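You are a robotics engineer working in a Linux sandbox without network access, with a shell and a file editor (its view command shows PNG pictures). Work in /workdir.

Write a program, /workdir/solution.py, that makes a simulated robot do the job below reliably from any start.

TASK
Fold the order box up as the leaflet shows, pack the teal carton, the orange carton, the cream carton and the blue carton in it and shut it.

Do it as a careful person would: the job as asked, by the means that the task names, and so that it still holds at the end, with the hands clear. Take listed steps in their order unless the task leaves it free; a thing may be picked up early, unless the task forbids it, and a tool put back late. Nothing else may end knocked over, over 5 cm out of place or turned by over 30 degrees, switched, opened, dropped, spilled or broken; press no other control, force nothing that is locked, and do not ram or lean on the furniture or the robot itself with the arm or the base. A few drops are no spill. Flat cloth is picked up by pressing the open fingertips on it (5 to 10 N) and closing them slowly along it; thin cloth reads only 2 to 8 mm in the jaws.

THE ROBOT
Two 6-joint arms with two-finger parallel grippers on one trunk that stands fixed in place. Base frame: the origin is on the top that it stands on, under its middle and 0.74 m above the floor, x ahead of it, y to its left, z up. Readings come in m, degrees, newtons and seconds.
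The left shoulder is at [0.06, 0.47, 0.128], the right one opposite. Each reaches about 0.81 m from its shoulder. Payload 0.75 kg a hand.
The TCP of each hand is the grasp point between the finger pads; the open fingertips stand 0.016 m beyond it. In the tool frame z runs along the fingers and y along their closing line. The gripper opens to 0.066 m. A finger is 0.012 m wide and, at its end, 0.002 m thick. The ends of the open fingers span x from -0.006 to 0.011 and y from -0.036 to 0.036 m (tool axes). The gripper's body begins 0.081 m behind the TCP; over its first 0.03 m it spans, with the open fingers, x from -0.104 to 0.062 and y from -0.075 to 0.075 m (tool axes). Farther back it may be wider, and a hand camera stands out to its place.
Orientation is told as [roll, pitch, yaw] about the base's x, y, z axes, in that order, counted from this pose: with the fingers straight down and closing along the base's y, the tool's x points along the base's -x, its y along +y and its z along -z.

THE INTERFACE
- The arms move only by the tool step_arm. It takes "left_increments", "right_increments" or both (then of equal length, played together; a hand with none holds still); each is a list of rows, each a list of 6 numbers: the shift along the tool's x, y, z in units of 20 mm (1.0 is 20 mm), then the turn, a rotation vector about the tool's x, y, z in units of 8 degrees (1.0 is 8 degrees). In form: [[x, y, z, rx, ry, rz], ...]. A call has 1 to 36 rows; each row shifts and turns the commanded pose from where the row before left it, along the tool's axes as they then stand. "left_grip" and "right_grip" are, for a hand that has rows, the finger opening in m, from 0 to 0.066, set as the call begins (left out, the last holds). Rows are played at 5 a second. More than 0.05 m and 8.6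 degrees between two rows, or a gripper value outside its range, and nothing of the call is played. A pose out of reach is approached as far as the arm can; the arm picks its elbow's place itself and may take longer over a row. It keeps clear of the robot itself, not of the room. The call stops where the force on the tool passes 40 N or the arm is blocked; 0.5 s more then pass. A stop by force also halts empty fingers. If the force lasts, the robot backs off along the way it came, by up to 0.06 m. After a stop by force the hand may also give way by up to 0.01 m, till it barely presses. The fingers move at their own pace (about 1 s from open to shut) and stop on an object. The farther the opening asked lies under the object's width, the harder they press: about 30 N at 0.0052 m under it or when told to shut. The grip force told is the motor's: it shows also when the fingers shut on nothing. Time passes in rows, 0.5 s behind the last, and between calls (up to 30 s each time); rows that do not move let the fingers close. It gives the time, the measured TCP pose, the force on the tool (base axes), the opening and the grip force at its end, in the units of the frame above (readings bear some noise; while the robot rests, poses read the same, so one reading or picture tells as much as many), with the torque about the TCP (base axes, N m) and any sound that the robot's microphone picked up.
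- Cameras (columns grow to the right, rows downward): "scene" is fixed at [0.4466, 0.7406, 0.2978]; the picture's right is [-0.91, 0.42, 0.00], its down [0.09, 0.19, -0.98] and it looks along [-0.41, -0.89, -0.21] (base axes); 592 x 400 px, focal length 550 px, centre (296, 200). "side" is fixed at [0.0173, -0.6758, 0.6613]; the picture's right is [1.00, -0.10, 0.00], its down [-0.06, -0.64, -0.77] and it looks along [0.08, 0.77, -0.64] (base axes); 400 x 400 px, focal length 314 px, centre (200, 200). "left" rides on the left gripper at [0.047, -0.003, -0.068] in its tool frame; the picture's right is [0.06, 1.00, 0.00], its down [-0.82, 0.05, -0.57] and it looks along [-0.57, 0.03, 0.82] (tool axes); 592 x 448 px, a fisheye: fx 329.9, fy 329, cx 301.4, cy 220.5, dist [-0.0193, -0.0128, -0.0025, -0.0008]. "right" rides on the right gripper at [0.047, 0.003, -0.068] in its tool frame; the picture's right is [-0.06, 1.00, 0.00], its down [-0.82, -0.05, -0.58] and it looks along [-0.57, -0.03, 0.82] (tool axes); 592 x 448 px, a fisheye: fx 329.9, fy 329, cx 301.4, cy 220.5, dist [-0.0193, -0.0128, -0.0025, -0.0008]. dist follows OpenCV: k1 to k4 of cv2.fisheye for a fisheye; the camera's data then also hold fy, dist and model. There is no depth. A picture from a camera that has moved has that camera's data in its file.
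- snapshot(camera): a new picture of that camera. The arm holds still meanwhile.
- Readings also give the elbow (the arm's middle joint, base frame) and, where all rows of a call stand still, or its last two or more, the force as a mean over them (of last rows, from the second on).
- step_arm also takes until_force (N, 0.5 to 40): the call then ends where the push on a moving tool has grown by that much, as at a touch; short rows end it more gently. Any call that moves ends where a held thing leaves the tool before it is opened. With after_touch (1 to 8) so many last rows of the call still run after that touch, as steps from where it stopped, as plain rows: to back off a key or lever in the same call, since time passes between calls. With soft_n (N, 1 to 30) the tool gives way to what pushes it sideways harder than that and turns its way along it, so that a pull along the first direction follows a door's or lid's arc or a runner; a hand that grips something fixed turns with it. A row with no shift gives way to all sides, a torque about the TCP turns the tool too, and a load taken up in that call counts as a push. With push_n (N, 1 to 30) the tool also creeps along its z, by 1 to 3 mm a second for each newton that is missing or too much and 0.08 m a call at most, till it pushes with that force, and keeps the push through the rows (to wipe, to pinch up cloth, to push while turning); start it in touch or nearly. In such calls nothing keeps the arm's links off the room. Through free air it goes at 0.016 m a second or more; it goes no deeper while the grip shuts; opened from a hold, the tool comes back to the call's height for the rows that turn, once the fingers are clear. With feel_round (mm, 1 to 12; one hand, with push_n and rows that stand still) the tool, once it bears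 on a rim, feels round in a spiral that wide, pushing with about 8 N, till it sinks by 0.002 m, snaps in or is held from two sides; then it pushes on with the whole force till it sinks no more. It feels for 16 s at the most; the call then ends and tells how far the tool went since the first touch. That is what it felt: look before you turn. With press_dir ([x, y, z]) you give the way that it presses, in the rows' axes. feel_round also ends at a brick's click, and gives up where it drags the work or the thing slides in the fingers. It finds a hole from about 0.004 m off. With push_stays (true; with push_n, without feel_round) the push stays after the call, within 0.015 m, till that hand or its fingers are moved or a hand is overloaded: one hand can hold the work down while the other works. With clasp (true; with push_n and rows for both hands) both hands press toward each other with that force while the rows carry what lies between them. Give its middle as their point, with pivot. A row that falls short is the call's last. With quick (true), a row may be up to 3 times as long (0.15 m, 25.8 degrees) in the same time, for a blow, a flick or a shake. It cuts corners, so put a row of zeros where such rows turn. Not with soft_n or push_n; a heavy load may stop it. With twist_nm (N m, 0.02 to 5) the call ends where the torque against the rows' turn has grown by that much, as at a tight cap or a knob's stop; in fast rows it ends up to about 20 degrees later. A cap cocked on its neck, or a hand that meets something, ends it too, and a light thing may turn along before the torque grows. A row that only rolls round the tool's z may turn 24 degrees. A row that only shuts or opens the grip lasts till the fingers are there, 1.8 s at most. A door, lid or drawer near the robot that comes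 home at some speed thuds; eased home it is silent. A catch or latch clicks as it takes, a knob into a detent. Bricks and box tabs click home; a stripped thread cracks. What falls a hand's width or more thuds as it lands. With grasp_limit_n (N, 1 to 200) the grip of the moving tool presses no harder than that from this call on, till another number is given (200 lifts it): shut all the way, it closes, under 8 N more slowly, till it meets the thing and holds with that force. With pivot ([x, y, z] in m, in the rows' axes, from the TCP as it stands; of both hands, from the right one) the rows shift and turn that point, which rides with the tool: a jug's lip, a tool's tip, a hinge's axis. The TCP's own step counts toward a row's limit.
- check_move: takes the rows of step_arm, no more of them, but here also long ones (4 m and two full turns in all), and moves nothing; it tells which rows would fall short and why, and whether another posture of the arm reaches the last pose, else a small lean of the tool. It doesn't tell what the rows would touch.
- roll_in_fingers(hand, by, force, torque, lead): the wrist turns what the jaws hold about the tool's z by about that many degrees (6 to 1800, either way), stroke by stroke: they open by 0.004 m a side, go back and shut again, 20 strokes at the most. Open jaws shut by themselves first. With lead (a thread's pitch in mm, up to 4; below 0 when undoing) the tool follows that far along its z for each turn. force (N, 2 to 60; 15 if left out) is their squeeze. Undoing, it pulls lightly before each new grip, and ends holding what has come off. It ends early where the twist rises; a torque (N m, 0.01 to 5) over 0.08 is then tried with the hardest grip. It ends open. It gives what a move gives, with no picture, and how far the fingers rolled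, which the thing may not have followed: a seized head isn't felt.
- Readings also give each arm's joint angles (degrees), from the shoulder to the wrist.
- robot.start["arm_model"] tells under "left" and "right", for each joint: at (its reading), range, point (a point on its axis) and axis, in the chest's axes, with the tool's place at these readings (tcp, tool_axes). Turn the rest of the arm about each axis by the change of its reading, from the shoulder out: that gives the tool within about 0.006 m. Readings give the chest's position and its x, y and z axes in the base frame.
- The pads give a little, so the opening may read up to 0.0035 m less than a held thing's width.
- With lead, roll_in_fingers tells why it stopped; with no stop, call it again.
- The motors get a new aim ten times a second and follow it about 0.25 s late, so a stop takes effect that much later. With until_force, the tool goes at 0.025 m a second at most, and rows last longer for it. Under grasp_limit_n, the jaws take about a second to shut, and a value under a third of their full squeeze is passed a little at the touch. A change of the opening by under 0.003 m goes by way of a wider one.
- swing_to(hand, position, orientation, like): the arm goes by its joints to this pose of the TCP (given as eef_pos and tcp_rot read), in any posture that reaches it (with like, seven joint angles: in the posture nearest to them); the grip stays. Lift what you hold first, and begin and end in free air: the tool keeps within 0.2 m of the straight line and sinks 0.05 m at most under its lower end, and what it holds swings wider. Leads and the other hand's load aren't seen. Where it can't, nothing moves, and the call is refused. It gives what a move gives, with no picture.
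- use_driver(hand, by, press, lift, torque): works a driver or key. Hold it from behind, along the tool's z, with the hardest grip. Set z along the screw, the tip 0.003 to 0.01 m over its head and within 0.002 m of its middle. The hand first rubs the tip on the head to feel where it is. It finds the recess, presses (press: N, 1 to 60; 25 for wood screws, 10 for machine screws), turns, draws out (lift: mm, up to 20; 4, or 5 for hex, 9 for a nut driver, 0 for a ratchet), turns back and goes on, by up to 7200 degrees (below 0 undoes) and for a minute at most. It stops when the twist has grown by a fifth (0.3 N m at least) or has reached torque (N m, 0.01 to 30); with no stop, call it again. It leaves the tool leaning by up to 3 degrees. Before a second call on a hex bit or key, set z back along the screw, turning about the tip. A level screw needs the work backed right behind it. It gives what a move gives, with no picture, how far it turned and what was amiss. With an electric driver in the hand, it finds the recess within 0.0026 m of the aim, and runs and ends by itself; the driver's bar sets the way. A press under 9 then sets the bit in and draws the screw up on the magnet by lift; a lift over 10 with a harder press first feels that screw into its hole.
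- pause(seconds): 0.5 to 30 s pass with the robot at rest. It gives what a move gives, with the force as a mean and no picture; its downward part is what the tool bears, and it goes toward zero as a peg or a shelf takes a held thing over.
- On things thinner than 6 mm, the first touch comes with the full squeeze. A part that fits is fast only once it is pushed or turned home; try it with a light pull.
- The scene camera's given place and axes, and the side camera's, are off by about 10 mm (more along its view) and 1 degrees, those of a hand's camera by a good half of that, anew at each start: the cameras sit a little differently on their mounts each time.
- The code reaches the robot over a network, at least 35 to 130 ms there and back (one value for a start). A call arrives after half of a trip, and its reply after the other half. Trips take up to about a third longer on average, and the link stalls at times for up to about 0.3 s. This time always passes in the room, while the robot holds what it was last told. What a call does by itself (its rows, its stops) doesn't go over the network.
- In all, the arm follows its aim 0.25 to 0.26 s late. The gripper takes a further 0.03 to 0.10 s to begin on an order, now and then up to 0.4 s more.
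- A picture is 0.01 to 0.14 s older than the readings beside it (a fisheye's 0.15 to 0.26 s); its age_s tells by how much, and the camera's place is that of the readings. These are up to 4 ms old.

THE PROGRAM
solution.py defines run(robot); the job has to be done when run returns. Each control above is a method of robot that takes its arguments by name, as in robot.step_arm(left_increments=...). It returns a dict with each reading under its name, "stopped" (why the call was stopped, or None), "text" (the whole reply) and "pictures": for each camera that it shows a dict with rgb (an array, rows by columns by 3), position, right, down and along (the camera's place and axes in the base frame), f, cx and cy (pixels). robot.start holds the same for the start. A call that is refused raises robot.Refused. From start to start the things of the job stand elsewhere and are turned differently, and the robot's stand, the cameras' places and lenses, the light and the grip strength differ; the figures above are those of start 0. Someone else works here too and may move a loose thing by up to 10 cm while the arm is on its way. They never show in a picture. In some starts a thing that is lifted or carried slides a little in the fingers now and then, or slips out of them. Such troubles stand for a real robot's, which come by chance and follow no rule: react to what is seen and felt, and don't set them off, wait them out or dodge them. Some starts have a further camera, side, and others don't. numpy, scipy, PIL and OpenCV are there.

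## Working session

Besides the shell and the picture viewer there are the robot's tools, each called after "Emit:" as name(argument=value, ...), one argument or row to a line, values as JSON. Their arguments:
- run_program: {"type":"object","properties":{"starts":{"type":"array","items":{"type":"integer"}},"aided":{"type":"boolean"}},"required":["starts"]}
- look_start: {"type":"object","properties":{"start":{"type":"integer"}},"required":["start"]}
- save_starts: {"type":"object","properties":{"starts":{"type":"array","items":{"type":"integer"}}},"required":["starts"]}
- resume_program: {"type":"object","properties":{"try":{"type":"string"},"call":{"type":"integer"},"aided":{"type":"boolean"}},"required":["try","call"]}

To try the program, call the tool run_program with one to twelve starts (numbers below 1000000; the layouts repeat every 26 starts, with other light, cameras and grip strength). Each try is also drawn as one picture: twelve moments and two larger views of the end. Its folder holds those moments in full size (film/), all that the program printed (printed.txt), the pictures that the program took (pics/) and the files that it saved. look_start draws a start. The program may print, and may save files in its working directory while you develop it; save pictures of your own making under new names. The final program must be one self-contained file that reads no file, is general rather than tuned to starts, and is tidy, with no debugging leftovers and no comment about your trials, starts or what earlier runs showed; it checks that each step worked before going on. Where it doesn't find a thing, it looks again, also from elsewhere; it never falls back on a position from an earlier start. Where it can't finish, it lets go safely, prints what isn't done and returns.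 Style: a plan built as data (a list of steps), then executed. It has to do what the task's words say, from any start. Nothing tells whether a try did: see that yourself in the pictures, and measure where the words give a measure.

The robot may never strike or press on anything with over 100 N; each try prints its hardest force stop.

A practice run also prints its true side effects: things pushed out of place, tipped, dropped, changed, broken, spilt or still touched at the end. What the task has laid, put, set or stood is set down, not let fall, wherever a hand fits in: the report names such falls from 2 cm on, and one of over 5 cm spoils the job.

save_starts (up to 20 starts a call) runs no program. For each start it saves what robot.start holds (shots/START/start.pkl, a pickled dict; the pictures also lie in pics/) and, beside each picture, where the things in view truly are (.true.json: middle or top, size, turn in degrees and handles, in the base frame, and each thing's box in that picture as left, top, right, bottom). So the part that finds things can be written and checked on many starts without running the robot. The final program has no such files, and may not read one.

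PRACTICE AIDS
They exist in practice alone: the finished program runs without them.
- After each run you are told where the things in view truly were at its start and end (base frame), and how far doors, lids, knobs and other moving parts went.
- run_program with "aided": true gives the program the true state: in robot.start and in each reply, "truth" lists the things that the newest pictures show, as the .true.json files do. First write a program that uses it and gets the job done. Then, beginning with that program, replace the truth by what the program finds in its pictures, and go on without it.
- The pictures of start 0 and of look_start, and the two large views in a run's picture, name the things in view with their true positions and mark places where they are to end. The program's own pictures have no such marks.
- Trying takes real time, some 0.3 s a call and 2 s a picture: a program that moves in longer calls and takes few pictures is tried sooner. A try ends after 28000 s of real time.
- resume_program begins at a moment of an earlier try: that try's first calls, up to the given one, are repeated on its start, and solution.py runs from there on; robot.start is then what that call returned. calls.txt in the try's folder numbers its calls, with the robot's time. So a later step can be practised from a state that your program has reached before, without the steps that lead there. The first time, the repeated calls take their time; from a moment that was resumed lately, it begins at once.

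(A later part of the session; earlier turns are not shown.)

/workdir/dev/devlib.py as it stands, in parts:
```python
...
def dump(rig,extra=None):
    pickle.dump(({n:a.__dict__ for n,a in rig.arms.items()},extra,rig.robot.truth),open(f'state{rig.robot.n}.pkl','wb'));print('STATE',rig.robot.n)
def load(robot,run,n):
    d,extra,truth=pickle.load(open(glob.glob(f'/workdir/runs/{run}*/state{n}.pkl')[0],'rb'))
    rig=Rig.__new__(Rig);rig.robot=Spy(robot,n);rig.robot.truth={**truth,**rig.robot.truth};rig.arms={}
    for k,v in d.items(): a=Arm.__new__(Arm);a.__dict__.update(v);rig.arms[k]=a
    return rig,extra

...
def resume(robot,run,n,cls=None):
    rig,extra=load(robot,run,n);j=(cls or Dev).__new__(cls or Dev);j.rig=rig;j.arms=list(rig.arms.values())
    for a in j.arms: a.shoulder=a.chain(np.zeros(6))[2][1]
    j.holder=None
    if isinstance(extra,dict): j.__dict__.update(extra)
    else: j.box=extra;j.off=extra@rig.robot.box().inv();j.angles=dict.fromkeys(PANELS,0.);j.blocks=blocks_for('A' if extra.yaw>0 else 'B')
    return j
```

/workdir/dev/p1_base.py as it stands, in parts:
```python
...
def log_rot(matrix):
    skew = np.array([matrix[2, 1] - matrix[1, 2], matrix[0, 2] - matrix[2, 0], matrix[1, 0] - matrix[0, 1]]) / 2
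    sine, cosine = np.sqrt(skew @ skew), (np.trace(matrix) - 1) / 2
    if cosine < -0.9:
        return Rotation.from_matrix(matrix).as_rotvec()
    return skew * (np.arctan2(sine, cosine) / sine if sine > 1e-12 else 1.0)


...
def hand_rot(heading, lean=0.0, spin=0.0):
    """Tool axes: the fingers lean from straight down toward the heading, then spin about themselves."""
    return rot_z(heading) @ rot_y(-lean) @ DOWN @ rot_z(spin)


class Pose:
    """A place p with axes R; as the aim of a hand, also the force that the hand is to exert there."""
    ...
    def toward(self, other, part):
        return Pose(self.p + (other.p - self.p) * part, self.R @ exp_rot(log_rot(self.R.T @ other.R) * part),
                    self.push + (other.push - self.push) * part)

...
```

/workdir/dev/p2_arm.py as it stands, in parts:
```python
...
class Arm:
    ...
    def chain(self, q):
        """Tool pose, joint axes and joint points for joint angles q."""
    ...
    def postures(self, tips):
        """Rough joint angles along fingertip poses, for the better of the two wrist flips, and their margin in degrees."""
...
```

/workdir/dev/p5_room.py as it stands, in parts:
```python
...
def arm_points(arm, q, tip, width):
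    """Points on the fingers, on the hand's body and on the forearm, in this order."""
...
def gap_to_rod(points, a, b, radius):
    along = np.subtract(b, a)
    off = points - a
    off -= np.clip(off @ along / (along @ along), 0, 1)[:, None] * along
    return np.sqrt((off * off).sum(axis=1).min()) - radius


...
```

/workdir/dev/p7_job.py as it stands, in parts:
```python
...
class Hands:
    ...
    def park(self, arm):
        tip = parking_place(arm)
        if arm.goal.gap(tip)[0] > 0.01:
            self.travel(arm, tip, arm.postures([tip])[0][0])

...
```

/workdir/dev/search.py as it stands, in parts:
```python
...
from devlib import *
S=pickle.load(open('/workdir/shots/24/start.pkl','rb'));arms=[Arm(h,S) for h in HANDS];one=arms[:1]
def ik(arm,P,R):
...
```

Emit:
resume_program(
  try="034_start24",
  call=88,
  aided=true,
)

```text
start 24: the program crashed; ended at 122 s after 8 calls; force stops 0; side effects: order is still touched; picture: runs/035_start24/film.png
truly, at the start (base frame, m): order box middle [0.165, 0.116, 0.002], turned -100.0 degrees; teal carton middle [0.073, -0.147, 0.014], turned -93.0 degrees; order box inside top [0.167, 0.116, 0.003], turned -100.0 degrees; orange carton middle [0.064, -0.226, 0.013], turned -99.0 degrees; cream carton middle [0.165, -0.157, 0.013], turned -99.0 degrees; blue carton middle [0.156, -0.237, 0.014], turned -93.0 degrees; order box left back ear middle [0.28, 0.218, 0.002], turned to 0.0 degrees (shut 90.0, open 0.0); order box left lid wing middle [0.37, 0.191, 0.002], turned to 0.0 degrees (shut 90.0, open 0.0); order box left side middle [0.186, 0.235, 0.002], turned to 0.0 degrees (shut 90.0, open 0.0); order box left front ear middle [0.09, 0.252, 0.002], turned to -0.0 degrees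 (shut 90.0, open 0.0); order box lid middle [0.348, 0.084, 0.002], turned to 0.0 degrees (shut 90.0, open 0.0); order box back wall middle [0.259, 0.099, 0.002], turned to -0.0 degrees (shut 90.0, open 0.0)
truly, at the end (base frame, m): order box middle [0.162, 0.141, 0.002], turned -85.0 degrees; teal carton middle [0.073, -0.147, 0.014], turned -93.0 degrees; order box inside top [0.163, 0.141, 0.003], turned -85.0 degrees; orange carton middle [0.064, -0.226, 0.013], turned -99.0 degrees; cream carton middle [0.165, -0.157, 0.013], turned -99.0 degrees; blue carton middle [0.156, -0.237, 0.014], turned -93.0 degrees; order box left side middle [0.151, 0.261, 0.007], turned to 12.8 degrees (shut 90.0, open 0.0); order box right side middle [0.172, 0.021, 0.002], turned to 0.2 degrees (shut 90.0, open 0.0); order box back wall middle [0.257, 0.149, 0.002], turned to 0.1 degrees (shut 90.0, open 0.0); order box front wall middle [0.066, 0.133, 0.002], turned to 0.0 degrees (shut 90.0, open 0.0); order box left back ear middle [0.246, 0.269, 0.007], turned to 0.2 degrees (shut 90.0, open 0.0); order box left front ear middle [0.054, 0.252, 0.007], turned to 0.0 degrees (shut 90.0, open 0.0); order box wall top middle [0.039, 0.131, 0.002], turned to 0.0 degrees (shut 90.0, open 0.0); order box right back ear middle [0.267, 0.029, 0.002], turned to 0.3 degrees (shut 90.0, open 0.0); order box right front ear middle [0.075, 0.013, 0.002], turned to 0.0 degrees (shut 90.0, open 0.0); order box inner wall middle [0.012, 0.128, 0.002], turned to -0.0 degrees (shut 90.0, open 0.0)
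truly, parts that move: order box left back ear turns from 90 (shut) to 0 (open) degrees: 0 at the start, 0 to 0.2 on the way, 0.2 at the end; order box left lid wing turns from 90 (shut) to 0 (open) degrees: 0 at the start, 0 to 0.3 on the way, 0.3 at the end; order box left side turns from 90 (shut) to 0 (open) degrees: 0 at the start, 0 to 35.5 on the way, 12.8 at the end; order box left front ear turns from 90 (shut) to 0 (open) degrees: -0 at the start, -0 to -0 on the way, 0 at the end; order box lid turns from 90 (shut) to 0 (open) degrees: 0 at the start, 0 to 0 on the way, 0 at the end; order box back wall turns from 90 (shut) to 0 (open) degrees: -0 at the start, -0 to 0.1 on the way, 0.1 at the end; order box right back ear turns from 90 (shut) to 0 (open) degrees: 0 at the start, 0 to 0.3 on the way, 0.3 at the end; order box right lid wing turns from 90 (shut) to 0 (open) degrees: 0 at the start, 0 to 0.4 on the way, 0.4 at the end
    0    5] z[ 0.1  0.  -1. ] x[-0. -1. -0.] || r 16 joints c5 [13  0  3] z[-0.5  0.  -0.9] x[-0.9 -0.   0.5] gap 19
  !! 96 ["left hand out of reach, approached as far as the arm can: row 5 (row 5: the arm would meet the robot's body; short by 0.006 m and 0.0 degrees)"]
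## 96 FAILED fold_panel a move was cut short: out of reach box [0.162, 0.141, 0.002] -85.0 t0 ls=13
STATE 96
Traceback (most recent call last):
  File "solution.py", line 22, in run
    script(j)
    ~~~~~~^^^
  File "solution.py", line 10, in script
    do('fold_panel','left side',132,8);do('draw',on_table(.17,.13,-52));do('fold_panel','right side',132,8)
    ~~^^^^^^^^^^^^^^^^^^^^^^^^^^^^^^^^
  File "solution.py", line 6, in do
    try: getattr(j,f)(*a,**k);j.say(f'{f} {a if a and isinstance(a[0],str) else ""}');j.save()
         ~~~~~~~~~~~~^^^^^^^^
  File "/workdir/dev/p7_job.py", line 221, in fold_panel
    self.carry_over(work, length, top)
    ~~~~~~~~~~~~~~~^^^^^^^^^^^^^^^^^^^
  File "/workdir/dev/p7_job.py", line 203, in carry_over
    table = self.land(work.arm, [self.scooping(work, -length - 0.012, 0.035), self.scooping(work, -length - 0.005, 0.0015)],
  File "/workdir/dev/p7_job.py", line 91, in land
    self.move({arm: path[:-1] + [end.shifted(UP * z) for z in (0.016, 0.008, 0.004, 0.001)] + [end.shifted(UP * -0.002).pressing(1)]},
    ~~~~~~~~~^^^^^^^^^^^^^^^^^^^^^^^^^^^^^^^^^^^^^^^^^^^^^^^^^^^^^^^^^^^^^^^^^^^^^^^^^^^^^^^^^^^^^^^^^^^^^^^^^^^^^^^^^^^^^^^^^^^^^^^^^
  File "/workdir/dev/p7_job.py", line 15, in move
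    self.rig.move({arm: [self.box @ pose for pose in path] for arm, path in paths.items()}, **options)
    ~~~~~~~~~~~~~^^^^^^^^^^^^^^^^^^^^^^^^^^^^^^^^^^^^^^^^^^^^^^^^^^^^^^^^^^^^^^^^^^^^^^^^^^^^^^^^^^^^^
  File "/workdir/dev/p2_arm.py", line 187, in move
    self.play({arm: plan[first:first + 36] for arm, plan in plans.items()}, grip or {}, options)
    ~~~~~~~~~^^^^^^^^^^^^^^^^^^^^^^^^^^^^^^^^^^^^^^^^^^^^^^^^^^^^^^^^^^^^^^^^^^^^^^^^^^^^^^^^^^^
  File "/workdir/dev/p2_arm.py", line 205, in play
    raise Trouble(f"a move was cut short: {reply['stopped'] or 'out of reach'}")
devlib.Trouble: a move was cut short: out of reach
```

```bash
cd /workdir; cat runs/035_start24/printed.txt | cut -c1-300 | head -12; cat > solution.py <<'E'
import sys; sys.path.insert(0,'/workdir/dev')
import devlib; from devlib import *
def run(robot):
    j=resume(robot,'018_start24',23)
    rng=np.random.default_rng(0);out=[];t0=time.time()
    for a in j.arms: j.park(a)
    for k in range(4000):
        if len(out)>=260: break
        a=j.arms[k%2];s=np.sign(a.shoulder[1])
        az=np.radians(-s*rng.uniform(20,130));d=np.array([np.cos(az),np.sin(az),0])
        R=hand_rot(np.degrees(az)+rng.uniform(-80,80),rng.uniform(-15,55),rng.choice([0,90,-90,180,rng.uniform(-180,180)]))
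        z=rng.choice([.002,.03,.06,.1])
        tips=[Pose(a.shoulder*[1,1,0]+d*r+UP*z,R) for r in np.arange(.32,.05,-.01)]
        n=0
        for i in range(3,len(tips)+1):
            q,m=a.postures(tips[:i])
            if m<2: break
            n=i
        if n<8: continue
        tips=tips[:n];q,m=a.postures(tips)
        if np.abs(q[0,3])>1.4 or np.abs(q[0,5])>2.6 or q[0,4]<0: continue
        if min(gap_to_rod(arm_points(a,q[0],tips[0],.055),*r) for r in RODS)<.02: continue
        if min(gap_to_rod(arm_points(a,q[-1],tips[-1],.055),*r) for r in RODS[2:])>.04: continue
        way=[a.chain(x)[0] for x in np.linspace(a.q_command,q[0],7)[1:-1]]+[t@Pose(-TIP) for t in tips]
        rows=[];c=a.command
        for w in way:
            st=c.inv()@w;rows.append([float(x) for x in np.r_[st.p/.02,np.degrees(log_rot(st.R))/8]]);c=w
        try: txt=robot.check_move(**{a.name+'_increments':rows})['text']
        except Exception as e: txt='ERR '+str(e)
        out.append((a.name,tips,q,txt))
        if len(out)<6: print(len(tips),txt[:600])
    pickle.dump(out,open('probe.pkl','wb'));print(len(out),time.time()-t0)
E
```

```text
   use l 10 joints c2 [-117    0    5] z[ 0.1  0.  -1. ] x[-0. -1. -0.] || r 16 joints c5 [13  0  3] z[-0.5  0.  -0.9] x[-0.9 -0.   0.5] gap 19
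  !! 96 ["left hand out of reach, approached as far as the arm can: row 5 (row 5: the arm would meet the robot's body; short by 0.006 m and 0.0 degrees)"]
## 96 FAILED fold_panel a move was cut short: out of reach box [0.162, 0.141, 0.002] -85.0 t0 ls=13
STATE 96
Traceback (most recent call last):
  File "solution.py", line 22, in run
    script(j)
    ~~~~~~^^^
```

Emit:
resume_program(
  try="018_start24",
  call=23,
  aided=true,
)

```text
start 24: the program ran to its end; ended at 56 s after 262 calls; force stops 0; side effects: none; picture: runs/036_start24/film.png
truly, at the start (base frame, m): order box middle [0.165, 0.116, 0.002], turned -100.0 degrees; teal carton middle [0.073, -0.147, 0.014], turned -93.0 degrees; order box inside top [0.167, 0.116, 0.003], turned -100.0 degrees; orange carton middle [0.064, -0.226, 0.013], turned -99.0 degrees; cream carton middle [0.165, -0.157, 0.013], turned -99.0 degrees; blue carton middle [0.156, -0.237, 0.014], turned -93.0 degrees; order box left back ear middle [0.28, 0.218, 0.002], turned to 0.0 degrees (shut 90.0, open 0.0); order box left lid wing middle [0.37, 0.191, 0.002], turned to 0.0 degrees (shut 90.0, open 0.0); order box left side middle [0.186, 0.235, 0.002], turned to 0.0 degrees (shut 90.0, open 0.0); order box left front ear middle [0.09, 0.252, 0.002], turned to -0.0 degrees (shut 90.0, open 0.0); order box lid middle [0.348, 0.084, 0.002], turned to 0.0 degrees (shut 90.0, open 0.0); order box back wall middle [0.259, 0.099, 0.002], turned to -0.0 degrees (shut 90.0, open 0.0)
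truly, at the end (base frame, m): order box middle [0.165, 0.116, 0.002], turned -100.0 degrees; teal carton middle [0.073, -0.147, 0.014], turned -93.0 degrees; order box inside top [0.167, 0.116, 0.003], turned -100.0 degrees; orange carton middle [0.064, -0.226, 0.013], turned -99.0 degrees; cream carton middle [0.165, -0.157, 0.013], turned -99.0 degrees; blue carton middle [0.156, -0.237, 0.014], turned -93.0 degrees; order box left back ear middle [0.28, 0.218, 0.002], turned to 0.0 degrees (shut 90.0, open 0.0); order box left side middle [0.186, 0.235, 0.002], turned to 0.0 degrees (shut 90.0, open 0.0); order box left lid wing middle [0.37, 0.191, 0.002], turned to 0.0 degrees (shut 90.0, open 0.0); order box left front ear middle [0.09, 0.252, 0.002], turned to -0.0 degrees (shut 90.0, open 0.0); picking tray middle [0.116, -0.192, 0.006], turned -96.0 degrees; order box back wall middle [0.259, 0.099, 0.002], turned to -0.0 degrees (shut 90.0, open 0.0); order box lid middle [0.348, 0.084, 0.002], turned to 0.0 degrees (shut 90.0, open 0.0); order box front wall middle [0.071, 0.133, 0.002], turned to -0.0 degrees (shut 90.0, open 0.0); order box wall top middle [0.044, 0.138, 0.002], turned to -0.0 degrees (shut 90.0, open 0.0); order box inner wall middle [0.017, 0.142, 0.002], turned to 0.0 degrees (shut 90.0, open 0.0)
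truly, parts that move: order box left back ear turns from 90 (shut) to 0 (open) degrees: 0 at the start, 0 to 0 on the way, 0 at the end; order box left lid wing turns from 90 (shut) to 0 (open) degrees: 0 at the start, 0 to 0 on the way, 0 at the end; order box left side turns from 90 (shut) to 0 (open) degrees: 0 at the start, 0 to 0 on the way, 0 at the end; order box left front ear turns from 90 (shut) to 0 (open) degrees: -0 at the start, -0 to -0 on the way, -0 at the end; order box lid turns from 90 (shut) to 0 (open) degrees: 0 at the start, 0 to 0 on the way, 0 at the end; order box back wall turns from 90 (shut) to 0 (open) degrees: -0 at the start, -0 to -0 on the way, -0 at the end; order box right back ear turns from 90 (shut) to 0 (open) degrees: 0 at the start, 0 to 0 on the way, 0 at the end; order box right lid wing turns from 90 (shut) to 0 (open) degrees: 0 at the start, 0 to 0 on the way, 0 at the end
27 left hand would fall short: row 22, 23, 24, 25, 26, 27, 28, 29, 30, 31, 32 (row 22: the arm would meet the robot's body; short by 0.007 m and 0.0 degrees; no clear posture reaches the last pose from here)
27 right hand would fall short: row 27, 28, 29, 30, 31, 32 (row 27: the arm would meet the robot's body; short by 0.006 m and 0.0 degrees; no clear posture reaches the last pose from here)
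27 left hand would fall short: row 23, 24, 25, 26, 27, 28, 29, 30, 31, 32 (row 23: the arm would meet the robot's body; short by 0.006 m and 0.0 degrees; no clear posture reaches the last pose from here)
27 left hand would fall short: row 15, 16, 17, 18, 19, 20, 21, 22, 23, 24, 25, 26, 27, 28, 29, 30, 31, 32 (row 15: the arm would meet the robot's body; short by 0.008 m and 0.0 degrees; no clear posture reaches the last pose from here)
27 left hand would fall short: row 15, 16, 17, 18, 19, 20, 21, 22, 23, 24, 25, 26, 27, 28, 29, 30, 31, 32 (row 15: the arm would meet the robot's body; short by 0.008 m and 0.0 degrees; no clear posture reaches the last pose from here)
260 122.35820651054382
```

```bash
cd /workdir; cat > dev/probe_fit.py <<'E'
import sys,re; sys.path.insert(0,'/workdir/dev')
from devlib import *
st=pickle.load(open('/workdir/shots/24/start.pkl','rb'));A={n:Arm(n,st) for n in HANDS}
out=pickle.load(open('/workdir/runs/036_start24/probe.pkl','rb'));D=[]
from collections import Counter
print(Counter(re.sub(r'[\d\.]+|left|right|, ','',o[3])[:120] for o in out))
for n,tips,q,txt in out:
    m=re.search(r'\(row (\d+): ([^;]*); short by ([\d\.]+)',txt)
    if not m or 'body' not in m[2] or int(m[1])<7: continue
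    i=int(m[1])-6;a=A[n];sh=min(float(m[3]),.01)
    t=tips[i].toward(tips[i-1],sh/.01);qq=q[i]+(q[i-1]-q[i])*sh/.01
    P=arm_points(a,qq,t,.066);g=[gap_to_rod(P,*r) for r in RODS]
    J=a.chain(qq)[2]
    D.append((n,t,qq,P,J));
    s=np.sign(a.shoulder[1])
    print(n[0],np.round(np.degrees(qq)).astype(int),'tip',np.round((t.p-a.shoulder*[1,1,0])*[1,s,1]*1e3).astype(int),'wrist',np.round((J[4]-a.shoulder*[1,1,0])*[1,s,1]*1e3).astype(int),'gaps',np.round(np.array([min(g[2:4]),min(g[4:])])*1e3).astype(int))
pickle.dump(D,open('/workdir/tmp/probeD.pkl','wb'))
E
python3 dev/probe_fit.py | head -120
```

```text
Counter({" hand would fall short: row  (row : the arm would meet the robot's body; short by  m and  degrees; no clear posture reac": 253, 'every row is in reach': 5, " hand would fall short: row  (row : the arm can't take that pose from this posture; short by  m and  degrees; no clear p": 2})
l [ 62 -10 148  35  76  33] tip [ -56 -157   60] wrist [  97 -182  210] gaps [37 32]
r [ -1  -8 152  30  84 -92] tip [  54 -103   60] wrist [192   2 189] gaps [19 10]
l [ 99 -28 147  -2  66 -94] tip [ -16 -155   60] wrist [ -28 -173  275] gaps [39 32]
l [ 65 -23 156  37  33 105] tip [  30 -236   30] wrist [  66 -143  221] gaps [26 30]
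l [ 65 -10 159  69  50  41] tip [ -68 -228   30] wrist [  67 -144  176] gaps [17 50]
l [ 73 -21 149  -6  58 -65] tip [  68 -144   30] wrist [  53 -176  243] gaps [22 32]
l [107 -24 153 -20  52  99] tip [   3 -180   30] wrist [ -49 -160  239] gaps [35 35]
l [103 -48 166   0  40  -1] tip [ -36 -154   30] wrist [-18 -78 232] gaps [20  1]
l [ 98 -42 148  11  83  49] tip [-56 -90 100] wrist [ -18 -131  309] gaps [42 -3]
l [ 42  -9 153  65  44  81] tip [  79 -256   30] wrist [ 140 -125  190] gaps [17 41]
l [  30  -37  152   25   91 -138] tip [   5 -107  100] wrist [121 -71 278] gaps [ 36 -10]
r [ 87 -16 153 -12  50 130] tip [  39 -160    2] wrist [  10 -180  215] gaps [11 32]
r [ 45 -23 151   1  52 115] tip [ 122 -129   30] wrist [ 124 -123  246] gaps [36 37]
r [ 32 -23 158  39  50  69] tip [  81 -176   30] wrist [128 -80 217] gaps [34 25]
l [ 24 -18 147  -4  60  73] tip [149 -58  30] wrist [178 -79 243] gaps [25 39]
r [109 -34 165 -52  64 123] tip [ 108 -149   60] wrist [ -36 -104  214] gaps [36  4]
l [ 79 -59 153  -7  87  11] tip [ 37 -59 100] wrist [ 14 -72 314] gaps [ 36 -11]
l [120 -31 149  -3  66 -34] tip [ -61 -132   60] wrist [ -81 -141  275] gaps [37 39]
l [ 44 -70 157  -3  71  98] tip [ 88 -77 100] wrist [ 27 -26 301] gaps [ 33 -31]
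l [ 13 -33 158  37  62  68] tip [ 100 -144   60] wrist [131 -30 241] gaps [43  6]
l [  44  -11  148   -3   53 -101] tip [ 130 -107    2] wrist [ 148 -142  214] gaps [17 45]
r [  24  -55  153   18   85 -101] tip [ 44 -89 100] wrist [ 79 -36 306] gaps [ 37 -24]
l [ 139  -49  150   -7   86 -131] tip [-45 -76 100] wrist [-82 -72 313] gaps [47 -3]
r [ 88 -22 150   0  56  89] tip [   1 -166   30] wrist [   5 -179  246] gaps [27 37]
l [  96  -20  159    8   21 -105] tip [ -32 -224    2] wrist [ -17 -149  204] gaps [35 53]
r [146 -39 156 -39  82  33] tip [  17 -149  100] wrist [-103  -69  262] gaps [49  8]
l [ 99 -31 151 -29  90 147] tip [ 92 -77 100] wrist [ -24 -155  265] gaps [39 -1]
r [ 81 -49 150  -6  85  45] tip [ 34 -77 100] wrist [  16 -106  313] gaps [45  0]
l [ 69 -26 166  64  42 -28] tip [ -65 -200   30] wrist [  40 -105  194] gaps [17 19]
r [ 67 -23 158  -1  52  -5] tip [  49 -110    2] wrist [  58 -139  216] gaps [-1 10]
r [ 91 -57 153  15  84  87] tip [-60 -77 100] wrist [ -2 -80 308] gaps [ 37 -27]
l [142 -37 160 -47  80  35] tip [  43 -164  100] wrist [-93 -73 242] gaps [46 11]
l [ 40 -22 152  23  52  74] tip [  84 -165   30] wrist [ 131 -111  234] gaps [38 37]
r [ 147  -25  154  -40   86 -131] tip [  15 -159  100] wrist [-135  -88  238] gaps [ 50 -28]
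l [ 22 -28 158  50  26 105] tip [ 206 -166   60] wrist [131 -54 229] gaps [26 17]
r [ 94 -21 158 -43  52 -61] tip [ 108 -161   30] wrist [ -10 -152  211] gaps [31 24]
l [102 -17 157  33  37  84] tip [-113 -170    2] wrist [ -34 -158  203] gaps [30 42]
r [ 87 -36 156  28  58  89] tip [ -80 -157   60] wrist [   7 -130  256] gaps [49 14]
l [ 60 -37 161 -44  53 -81] tip [183 -71  60] wrist [ 58 -99 234] gaps [22 19]
r [ 73 -53 155 -26  78 -89] tip [119 -64 100] wrist [ 26 -84 294] gaps [56 -5]
l [118 -19 158 -15  25 -56] tip [ -77 -206    2] wrist [ -72 -138  207] gaps [35 52]
l [ 68 -35 151   0  63  71] tip [  52 -141   60] wrist [  55 -136  276] gaps [31 14]
r [110 -24 152 -12  51  92] tip [ -31 -177   30] wrist [ -58 -159  244] gaps [35 37]
l [-47 -31 158  42  87 -47] tip [137 -62 100] wrist [ 92 100 235] gaps [40  0]
r [124 -53 160 -10  58  35] tip [ -49 -130   60] wrist [-45 -68 267] gaps [39 -5]
r [ 47 -18 147  -6  59 -56] tip [ 128 -106   30] wrist [ 133 -143  243] gaps [29 45]
l [  34  -20  149    9   56 -125] tip [ 130 -118   30] wrist [ 155 -105  244] gaps [34 41]
l [158 -17 151 -74  51 -60] tip [-174 -244  100] wrist [-171  -68  225] gaps [71 90]
r [ 43 -37 162  49  47  -6] tip [  40 -204   60] wrist [ 81 -77 230] gaps [41 33]
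l [103 -57 167 -34  56  41] tip [  66 -146   60] wrist [-14 -61 242] gaps [30 -8]
r [ 80 -37 152  -1  60 -81] tip [  35 -153   60] wrist [  25 -136  275] gaps [34 15]
l [ 43 -14 159  58  67 128] tip [ -24 -209   60] wrist [ 116 -107  190] gaps [ 31 -29]
r [112 -20 158  -1  24  93] tip [ -84 -203    2] wrist [ -57 -141  207] gaps [36 52]
l [141 -31 156 -36  64  27] tip [ -24 -166   60] wrist [-111  -90  242] gaps [41 24]
r [ 55 -50 151  12  81  81] tip [  15 -107  100] wrist [ 58 -84 310] gaps [ 40 -11]
l [123 -51 150  -1  81 -68] tip [-47 -87 100] wrist [-55 -86 316] gaps [ 39 -13]
r [ 75 -48 149   4  84  37] tip [  5 -90 100] wrist [  28 -107  314] gaps [39 -8]
l [ 15 -15 156  33  47 -31] tip [ 129 -124    2] wrist [165 -45 200] gaps [33 47]
r [ 93 -26 153  16  48 -74] tip [ -48 -178   30] wrist [  -7 -160  241] gaps [42 41]
r [ 89 -40 155   4  54  74] tip [ -13 -170   60] wrist [   2 -126  271] gaps [41 15]
l [ 26 -50 161  24  60 106] tip [  81 -126   60] wrist [ 79 -38 257] gaps [37 -8]
l [  67   10  147  -65   58 -118] tip [ 234 -129    2] wrist [  88 -213  138] gaps [18 44]
r [138 -26 156 -46  83  46] tip [  49 -162  100] wrist [-112 -100  230] gaps [49 17]
l [158   5 148 -77  42 -42] tip [-196 -234    2] wrist [-207  -84  157] gaps [ 68 118]
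r [ 79 -75 157 -16  84  48] tip [ 67 -60 100] wrist [  4 -22 303] gaps [ 44 -36]
r [ 92 -53 159 -37  78 125] tip [121 -89 100] wrist [ -4 -84 276] gaps [ 52 -16]
l [ 66 -46 156   2  64 -19] tip [  45 -118   60] wrist [ 43 -97 275] gaps [33 -3]
r [ 28 -15 151  -1  47  84] tip [153 -83   2] wrist [166 -87 218] gaps [20 44]
l [ 60 -19 154   0  45  84] tip [  82 -149    2] wrist [  85 -147  218] gaps [15 34]
r [ 29 -38 154  16  65  -8] tip [  87 -108   60] wrist [117 -64 269] gaps [33 13]
r [  69  -29  154    6   49 -132] tip [  50 -169   30] wrist [  54 -141  244] gaps [32 29]
l [ 64 -43 162 -38  59 -82] tip [159 -60  60] wrist [ 44 -90 240] gaps [25 -3]
l [ 68 -28 147  -2  67  73] tip [  60 -137   60] wrist [  66 -162  275] gaps [36 29]
r [ 61 -38 153   1  65 -34] tip [  64 -118   60] wrist [  64 -117  276] gaps [31 21]
l [ 96 -28 147  -1  66 -98] tip [ -10 -156   60] wrist [ -19 -174  275] gaps [39 31]
r [ 22 -57 153   7  78 102] tip [ 87 -68 100] wrist [ 73 -30 312] gaps [ 39 -19]
r [100 -56 153   2  65 -95] tip [ -27 -146  100] wrist [-14 -82 306] gaps [52 -1]
r [ 87 -24 151  -2  54 135] tip [  11 -170   30] wrist [   9 -172  246] gaps [34 37]
l [  60  -73  166   17   48 -116] tip [  47 -169  100] wrist [ 15 -26 259] gaps [ 46 -19]
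r [101 -24 152  13  61 -46] tip [ -64 -122   30] wrist [ -33 -165  239] gaps [25 31]
l [ 84  -3 154  46  56 -57] tip [-111 -149    2] wrist [  21 -189  168] gaps [26 53]
r [ 62 -28 154  -1  52 -52] tip [  79 -139   30] wrist [  72 -137  246] gaps [22 31]
l [ 17 -15 164  60  42 -40] tip [ 109 -165    2] wrist [129 -40 177] gaps [12 37]
r [ -25  -33  164   52   64 -123] tip [161 -91  60] wrist [103  48 215] gaps [38  5]
l [ 66 -17 155  32  66 127] tip [ -56 -137   30] wrist [  68 -154  206] gaps [ 20 -39]
r [ 42 -31 148  -1  62 112] tip [ 122 -109   60] wrist [ 122 -109  276] gaps [42 26]
r [ 48   8 152  52  62  20] tip [ -30 -196    2] wrist [ 134 -151  135] gaps [ 6 46]
r [110 -22 150  -5  56 -41] tip [ -40 -161   30] wrist [ -63 -170  245] gaps [30 51]
l [ 54 -79 163  30  77 -60] tip [ -39 -128  100] wrist [  9 -13 277] gaps [ 53 -30]
r [ 28 -55 153  13  89 -27] tip [ 30 -68 100] wrist [ 75 -40 309] gaps [ 33 -11]
r [134 -23 150  -5  57 137] tip [-102 -128   30] wrist [-122 -128  245] gaps [28 39]
l [ 86 -10 161 -63  43  11] tip [ 145 -157    2] wrist [  11 -152  171] gaps [11 41]
r [105 -68 154  -1  86   8] tip [-15 -67 100] wrist [-11 -42 314] gaps [ 40 -19]
l [  2  -1 156  58  65 -64] tip [ 116 -168   30] wrist [181  -5 156] gaps [33 50]
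r [156   7 151 -54  60 -24] tip [ -70 -198    2] wrist [-189  -83  141] gaps [16 56]
l [ 57 -47 157  -4  61  22] tip [  82 -107   60] wrist [ 55 -87 273] gaps [38  2]
r [ 46  -9 147  -4  56  78] tip [ 117 -109    2] wrist [ 146 -152  212] gaps [12 47]
r [ 51 -25 152  12  52 -88] tip [  84 -154   30] wrist [ 106 -130  244] gaps [33 34]
l [111 -50 150   0  82 106] tip [-41 -91 100] wrist [-38 -97 316] gaps [ 40 -13]
r [ 34 -36 152  -4  57 -63] tip [148 -80  60] wrist [118 -79 274] gaps [41 23]
l [  84  -39  153    1   63 -128] tip [  17 -143   60] wrist [  15 -131  276] gaps [30  9]
r [ 37 -28 154   6  58 -41] tip [102 -96  30] wrist [125 -93 245] gaps [20 32]
l [110 -17 153  -1  44  64] tip [ -62 -167    2] wrist [ -61 -167  218] gaps [23 45]
r [141 -36 147 -23  80   9] tip [ -36 -133  100] wrist [-118  -94  296] gaps [53 29]
r [ 46 -36 153  29  89  44] tip [ -39 -112  100] wrist [ 96 -98 269] gaps [ 40 -12]
l [ 82 -57 161 -40  78   8] tip [144 -54 100] wrist [ 10 -72 269] gaps [45 -5]
r [ 16 -27 153   3  48  62] tip [169 -62  30] wrist [154 -44 245] gaps [35 35]
r [  98  -69  162   18   57 -122] tip [ -73 -142  100] wrist [ -6 -40 278] gaps [ 51 -21]
l [ 115  -35  151   -2   62 -134] tip [ -57 -143   60] wrist [ -61 -132  276] gaps [41 25]
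l [133 -37 160 -40  51 -31] tip [ -29 -194   60] wrist [-82 -88 241] gaps [46 17]
l [ 47 -42 156  18  68 -27] tip [  31 -121   60] wrist [ 81 -87 267] gaps [29 -2]
r [151 -53 153 -19  80 -89] tip [ -48 -109  100] wrist [-81 -45 304] gaps [ 46 -14]
r [105 -23 150   0  55 -48] tip [ -40 -160   30] wrist [ -47 -172  246] gaps [30 49]
r [  91  -13  152  -19   28 -133] tip [  32 -244    2] wrist [  -2 -186  208] gaps [27 31]
r [-19 -38 157  39  84 -37] tip [ 101 -107  100] wrist [118  42 256] gaps [45  3]
l [ 73 -41 158 -24  53  90] tip [ 112 -136   60] wrist [  34 -110  260] gaps [46 13]
r [ 27 -35 151  -5  61  62] tip [143 -56  60] wrist [129 -66 275] gaps [37 24]
r [ 52 -21 159  16  23  58] tip [ 112 -189    2] wrist [  91 -117  205] gaps [31 48]
l [ 65 -21 157  39  57 -90] tip [ -44 -169   30] wrist [  66 -142  213] gaps [35 36]
```

```bash
cd /workdir; cat > dev/probe_fit2.py <<'E'
import sys,re; sys.path.insert(0,'/workdir/dev')
from devlib import *
from scipy.optimize import minimize,differential_evolution
D=pickle.load(open('/workdir/tmp/probeD.pkl','rb'))
S=[];TAG=None
for n,t,qq,P,J in D:
    s=1 if n=='left' else -1
    Q=(P-[.06,.47*s,0])*[1,s,1];S.append(Q)
S=np.array(S);print(S.shape)
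def gaps(x):
    hx,hy,cy,top,r,pr,ph=x
    off=np.maximum(np.abs(S-[0,cy,0])-[hx,hy,top],0);g1=np.sqrt((off**2).sum(2))-r
    d=S.copy();d[...,2]=np.maximum(d[...,2]-ph,0);g2=np.sqrt((d**2).sum(2))-pr
    return g1,g2
def cost(x):
    g1,g2=gaps(x);g=np.minimum(g1.min(1),g2.min(1));return np.mean(np.where(g>0,4*g,-g))
r=differential_evolution(cost,[(0,.12),(0,.12),(-.04,.04),(-.05,.1),(0,.16),(0,.12),(0,.2)],maxiter=40,popsize=8,seed=0,polish=False)
print(r.x*1e3,r.fun*1e3);g1,g2=gaps(r.x);g=np.minimum(g1.min(1),g2.min(1));print(np.percentile(g*1e3,[0,5,25,50,75,90,95,100]))
for i in np.argsort(-g)[:14].tolist()+np.argsort(g)[:14].tolist():
    k=np.minimum(g1[i],g2[i]).argmin();n,t,qq,P,J=D[i]
    print(n[0],round(g[i]*1e3),'box' if g1[i].min()<g2[i].min() else 'pil',np.round(np.degrees(qq)).astype(int),np.round(t.inv()@P[k]*1e3).astype(int),np.round(S[i,k]*1e3).astype(int))
E
time python3 dev/probe_fit2.py
```

```text
(253, 1170, 3)
[116.95 100.76 -27.33  99.4    0.31  20.66 186.37] 3.2420681090656958
[-16.5   -2.16  -0.31  -0.31  -0.31   1.89   5.04  26.77]
l 27 box [158 -17 151 -74  51 -60] [-127  -27 -157] [-144  -43   91]
l 11 box [158   5 148 -77  42 -42] [ -30  -75 -117] [-128 -127   67]
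l 7 box [ 98 -54 151  -5  81  63] [ 7 34 -7] [ 13 -66 106]
l 6 box [ 63 -56 152  -6  81  64] [ 7 33 -7] [ 53 -40 106]
r 6 box [ 75 -48 149   4  84  37] [-8 33 -7] [  -8 -122  106]
r 6 box [  91  -58  153   -7   81 -123] [-8 33 -7] [ 38 -64 106]
r 6 box [132 -46 149  -6  85 142] [ 7 34 -7] [ -50 -116  106]
r 6 box [  97  -46  149    4   86 -154] [ 7 34 -7] [  9 -81 106]
l 6 box [ 53 -55 151  -2  85  30] [ -8 -37  -7] [ 44 -96 105]
r 5 box [ 55 -50 151  12  81  81] [ -8 -34  -7] [  8 -73 105]
l 5 box [ 98 -42 148  11  83  49] [-8 34 -7] [-25 -74 105]
r 5 pil [  5 -53 151   8  80 -79] [ 16  75 -90] [ 20 -17 187]
l 5 box [ 79 -56 152  -3  82 143] [-8 38 -7] [ -5 -66 105]
r 5 box [ 93 -48 151 -16  83 112] [ 7 34 -7] [  51 -127  105]
l -16 pil [ 44 -70 157  -3  71  98] [  -7   75 -117] [  2  -4 181]
r -15 pil [105 -68 154  -1  86   8] [ 60 -11 -80] [  5   1 171]
r -15 pil [ 91 -57 153  15  84  87] [-30 -75 -99] [ -2  -5 188]
r -15 pil [ 79 -75 157 -16  84  48] [ 60 -11 -88] [ -2  -6 160]
l -13 pil [ 27 -60 153   0  87   7] [ 60  11 -87] [  8   0 187]
l -12 pil [ 79 -59 153  -7  87  11] [ 60   0 -88] [  5  -7 187]
r -9 pil [  24  -55  153   18   85 -101] [ 16  75 -99] [  7  -9 189]
r -8 pil [ 147  -25  154  -40   86 -131] [-127   13 -110] [ -2 -12 181]
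r -8 pil [ 28 -55 153  13  89 -27] [ 60   0 -80] [ 11  -8 178]
l -6 pil [ 28 -68 157  20  82 113] [ -59   27 -119] [ 14  -4 189]
r -4 pil [ 22 -57 153   7  78 102] [-30 -75 -99] [ 11 -12 187]
r -3 pil [  9 -55 152   7  79 102] [-30 -75 -99] [ 15  -8 191]
l -2 pil [-25 -19 154  33  78 123] [-127   27 -110] [ 11  14 159]
r -2 pil [ 31 -58 152  -3  79 -62] [ 16  75 -99] [  8 -17 189]
real	0m48.395s
user	0m40.146s
sys	0m5.781s
```

```bash
cd /workdir; cat dev/search.py dev/cover.py; nproc
```

```text
import sys; sys.path.insert(0,'/workdir/dev')
from devlib import *
S=pickle.load(open('/workdir/shots/24/start.pkl','rb'));arms=[Arm(h,S) for h in HANDS];one=arms[:1]
def ik(arm,P,R):
    # P (n,k,3) R (n,k,3,3) -> margin (n)
    sg=arm.axes[0,2];w=P+R@(-TIP-[0,0,HAND_LENGTH])-arm.shoulder;out=np.hypot(w[...,0],w[...,1])
    bend=np.arccos(np.clip(((w*w).sum(-1)-UPPER_ARM**2-FOREARM**2)/(2*UPPER_ARM*FOREARM),-1,1))
    lift=np.arctan2(out,w[...,2])-np.arctan2(FOREARM*np.sin(bend),UPPER_ARM+FOREARM*np.cos(bend));h=np.arctan2(w[...,1],w[...,0]);t=lift+bend
    c,s,C,Sn=np.cos(h),np.sin(h),np.cos(t),np.sin(t);z=0*c
    A=np.stack([np.stack([c*C,s*C,-Sn],-1),np.stack([-s,c,z],-1),np.stack([c*Sn,s*Sn,C],-1)],-2);M=A@R
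    q0=np.stack([sg*h,lift-CRANK,bend+CRANK,sg*np.arctan2(M[...,1,2],M[...,0,2]),np.arccos(np.clip(M[...,2,2],-1,1)),sg*np.arctan2(M[...,2,1],-M[...,2,0])],-1)
    best=np.full(len(P),-1e9);res=best.copy()
    for f in(0,1):
        q=np.unwrap(wrap(q0*[1,1,1,1,1-2*f,1]+np.pi*f*np.array([0,0,0,1,0,1]),2*np.pi),axis=1)
        m=np.degrees(np.min([(q-arm.limits[:,0]).min((1,2)),(arm.limits[:,1]-q).min((1,2)),np.abs(q[...,4]).min(1)-.1,(q[...,2].min(1)-CRANK)/2-.1],0))
        res=np.maximum(res,m)
    return res/1000
def hand(tip,w):
    f=FINGER+[0,w/2,0];return tip@np.vstack([f,f*[1,-1,1],BODY])
from scipy.spatial import ConvexHull
_k=np.unique(np.r_[[ConvexHull(b).vertices.tolist() for b in [hand(Pose([0,0,0]),.05)]][0],np.arange(0,FINGERS+len(BODY),9)])
class Side:
    def __init__(s,reaches,states,touched,A):
        st=[panel_blocks(Pose([0,0,0]),{**A,**x}) for x in states];s.r=[];s.room=[];s.pts=[]
        for r in reaches:
            H=[hand(p,r.width) for p in r.poses];g=[min(h[FINGERS:,2].min() for h in H)]
            for i in range(max(len(st),len(H))):
                for n,b in st[min(i,len(st)-1)].items():
                    o=gaps_to_block(H[min(i,len(H)-1)],*b);g.append(2*o[FINGERS:].min())
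                    if n not in touched: g.append(4*o[:FINGERS].min())
            if min(g)>TIGHT: s.r.append(r);s.room.append(min(g));s.pts.append(np.array(H))
        s.room=np.array(s.room);s.cost=np.array([r.cost for r in s.r]);s.P=np.array([[p.p for p in r.poses] for r in s.r]);s.R=np.array([[p.R for p in r.poses] for r in s.r])
        s.few=np.array([p[:,_k].reshape(-1,3) for p in s.pts],np.float32)
    def rate(s,box,blocks,keep=None):
        P=s.P@box.R.T+box.p;R=box.R@s.R;m=np.array([np.minimum(ik(a,P,R),s.room) for a in arms])
        use=(m>TIGHT).any(0) if keep is None else ((m>TIGHT)&keep).any(0)
        if use.any():
            X=s.few[use]@box.R.T.astype(np.float32)+box.p.astype(np.float32);g=[]
            for a,b,r in RODS[:2]+RODS[4:]:
                al=np.subtract(b,a).astype(np.float32);o=X-np.float32(a);o-=np.clip(o@al/(al@al),0,1)[...,None]*al;g.append(np.sqrt((o*o).sum(-1).min(1))-r)
            for p,lo,hi in blocks.values():
                i=(X-p.p)@p.R;o=np.maximum(np.maximum(lo-i,i-hi),0);g.append(2*np.sqrt((o*o).sum(-1).min(1)))
            m[:,use]=np.minimum(m[:,use],np.min(g,0))
        m[:,~use]=np.minimum(m[:,~use],0);return np.minimum(m,ROOMY)
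class Act:
    def __init__(s,A,first,second,onTable=()):
        s.a,s.b=Side(*first,A),Side(*second,A);s.G=np.zeros((len(s.a.r),len(s.b.r)))
        for i,p in enumerate(s.a.pts):
            t=cKDTree(p.reshape(-1,3))
            s.G[i]=t.query(np.array([q[:,::2].reshape(-1,3) for q in s.b.pts]),distance_upper_bound=.027)[0].min(1).clip(0,.03)-.007
        pts=[]
        for st in first[1]:
            for n,T in panel_poses({**A,**st}).items():
                o=PANELS[n][3];o=np.vstack([np.linspace(a,b,6) for a,b in zip(o,np.roll(o,-1,0))]);pts.append(T@np.c_[o,o[:,0]*0+.0015])
        s.pts=np.unique(np.vstack(pts).round(4),axis=0);s.sup=np.array([[u,v,0] for u,v in list(onTable)+[(-.09,-.06),(.09,-.06),(-.09,.06),(.09,.06)]])
    def rate(s,box,blocks,edge):
        X=box@s.pts
        if ((box@s.sup)[:,0]*edge[0]).max()>edge[1]: return -1,'edge'
        g=min(gap_to_rod(X[X[:,2]>.015],*RODS[0])-.004,gap_to_rod(X,*RODS[1]),*(gap_to_rod(X,*r) for r in RODS[2:4]),*(gaps_to_block(X,*b).min()+.005*(gaps_to_block(X,*b).min()>0) for b in blocks.values()))
        if g<.006: return -1,'box'
        a=s.a.rate(box,blocks)
        if a.max()<=TIGHT: return 0,'work'
        b=s.b.rate(box,blocks,np.array([(s.G[a[1-k]>TIGHT]>TIGHT).any(0) for k in(0,1)]));best=(0,'hold')
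        for k in(0,1):
            r=np.minimum(np.minimum(a[k][:,None],b[1-k][None]),np.minimum(s.G,g));best=max(best,(r.max(),'lr'[k]))
        return best
def actions(names):
    A=dict.fromkeys(PANELS,0);out={}
    def add(n,f):
        if n in names or not names: out[n]=f()
    def panel(n,top):
        parent=PANELS[n][0];L=WALL if parent=='floor' else FLAP_LENGTH;fr=crease_frame(n)
        places=[(fr@[x,y,0])[:2] for x,y in((.08,0),(.11,0),(.06,0),(.09,.025),(.09,-.025))];r,st=lifts(one,n,L,top)
        return Act(A,(r,st,{n,parent}|{c for c in PANELS if PANELS[c][0]==n}),(presses(one,places),st[::5],{parent,'back'}),[(fr@[0,0,0])[:2]])
    for s in('left','right'): add(s[0]+'s',lambda:panel(s+' side',132));A[s+' side']=80
    def ear(n):
        su,sv=np.sign(PANELS[n][3][0]);r,st=ear_forks(one,n,A,160)
        return Act(A,(r,st,{n,PANELS[n][0]}),(presses(one,[(-.05*su,0),(0,-.04*sv),(0,.17)]),st[::5],{'floor','lid'}))
    for n in('right front','right back','left back','left front'): add(n[0]+n.split()[1][0]+'e',lambda:ear(n+' ear'));A[n+' ear']=86
    r,st=front_forks(one);add('bend',lambda:Act(A,(r,st,{'front','top','inner'}),(presses(one,[(0,.03),(.03,.03),(-.03,.03),(.05,.02),(-.05,.02)]),st[::6],{'floor'})))
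    r,st=rolls(one);add('roll',lambda:Act(A,(r,st,{'front','top','inner','floor'}),(presses(one,[(0,.04),(.035,.04),(-.035,.04),(0,.1)]),st[::2],{'floor','back'})))
    A.update({**roll_state(90,180),'left side':90,'right side':90})
    for k,n in(('lw','left wing'),('rw','right wing'),('flap','flap')): add(k,lambda:panel(n,160));A[n]=88
    r,st=flap_grips(one,A);add('lid',lambda:Act(A,(r,st,{'flap','lid'}),(presses(one,[(0,0),(.04,0),(-.04,0)]),st[::3],{'floor'})))
    r,st=lid_pushes(one,7);add('shut',lambda:Act(A,(r,st,{'lid','flap'}),(clamps(one,A),st[2:7:4],EVERYTHING-{'lid','flap'})))
    return out
if __name__=='__main__':
    lay=sys.argv[1];blocks=blocks_for(lay);edge=(1,.30) if lay=='A' else (-1,.07);t=time.time()
    fn=f'/workdir/tmp/search{lay}.pkl';res=pickle.load(open(fn,'rb')) if os.path.exists(fn) else {}
    xs=np.arange(-.06,.36,.02);ys=np.arange(-.06,.26,.02)*(1 if lay=='B' else -1);yaws=np.arange(-180,180,15)
    for n,act in actions(sys.argv[2:]).items():
        M=np.array([[[act.rate(on_table(x,y,w),blocks,edge)[0] for y in ys] for x in xs] for w in yaws]);res[n]=M
        print(lay,n,len(act.a.r),len(act.b.r),'ok',(M>.01).sum(),'yaws',[(int(w),int((m>.01).sum())) for w,m in zip(yaws,M) if (m>.01).any()],f'{time.time()-t:.0f}s',flush=True)
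        res['grid']=(xs,ys,yaws);pickle.dump(res,open(fn,'wb'))
import pickle,sys,numpy as np
lay=sys.argv[1];R=pickle.load(open(f'/workdir/tmp/search{lay}.pkl','rb'));xs,ys,ws=R['grid']
lo,hi=(-150,-30) if lay=='B' else (30,150)
for g in sys.argv[2:]:
    M=np.min([R[n] for n in g.split('+')],0);o=[]
    for i,w in enumerate(ws):
        ok=M[i]>.007
        if ok.any() and (lo<=w<=hi or g[-1]!='e' and '+' in g or g in('shut',)):
            a,b=np.nonzero(ok);j=np.argmax(M[i][ok]-.02*np.hypot(xs[a]-xs[a].mean(),ys[b]-ys[b].mean()))
            o.append(f"{w}:n{ok.sum()}({xs[a[j]]:.2f},{ys[b[j]]:.2f})m{M[i][ok][j]*1e3:.0f}")
    print(g,' '.join(o))
2
```

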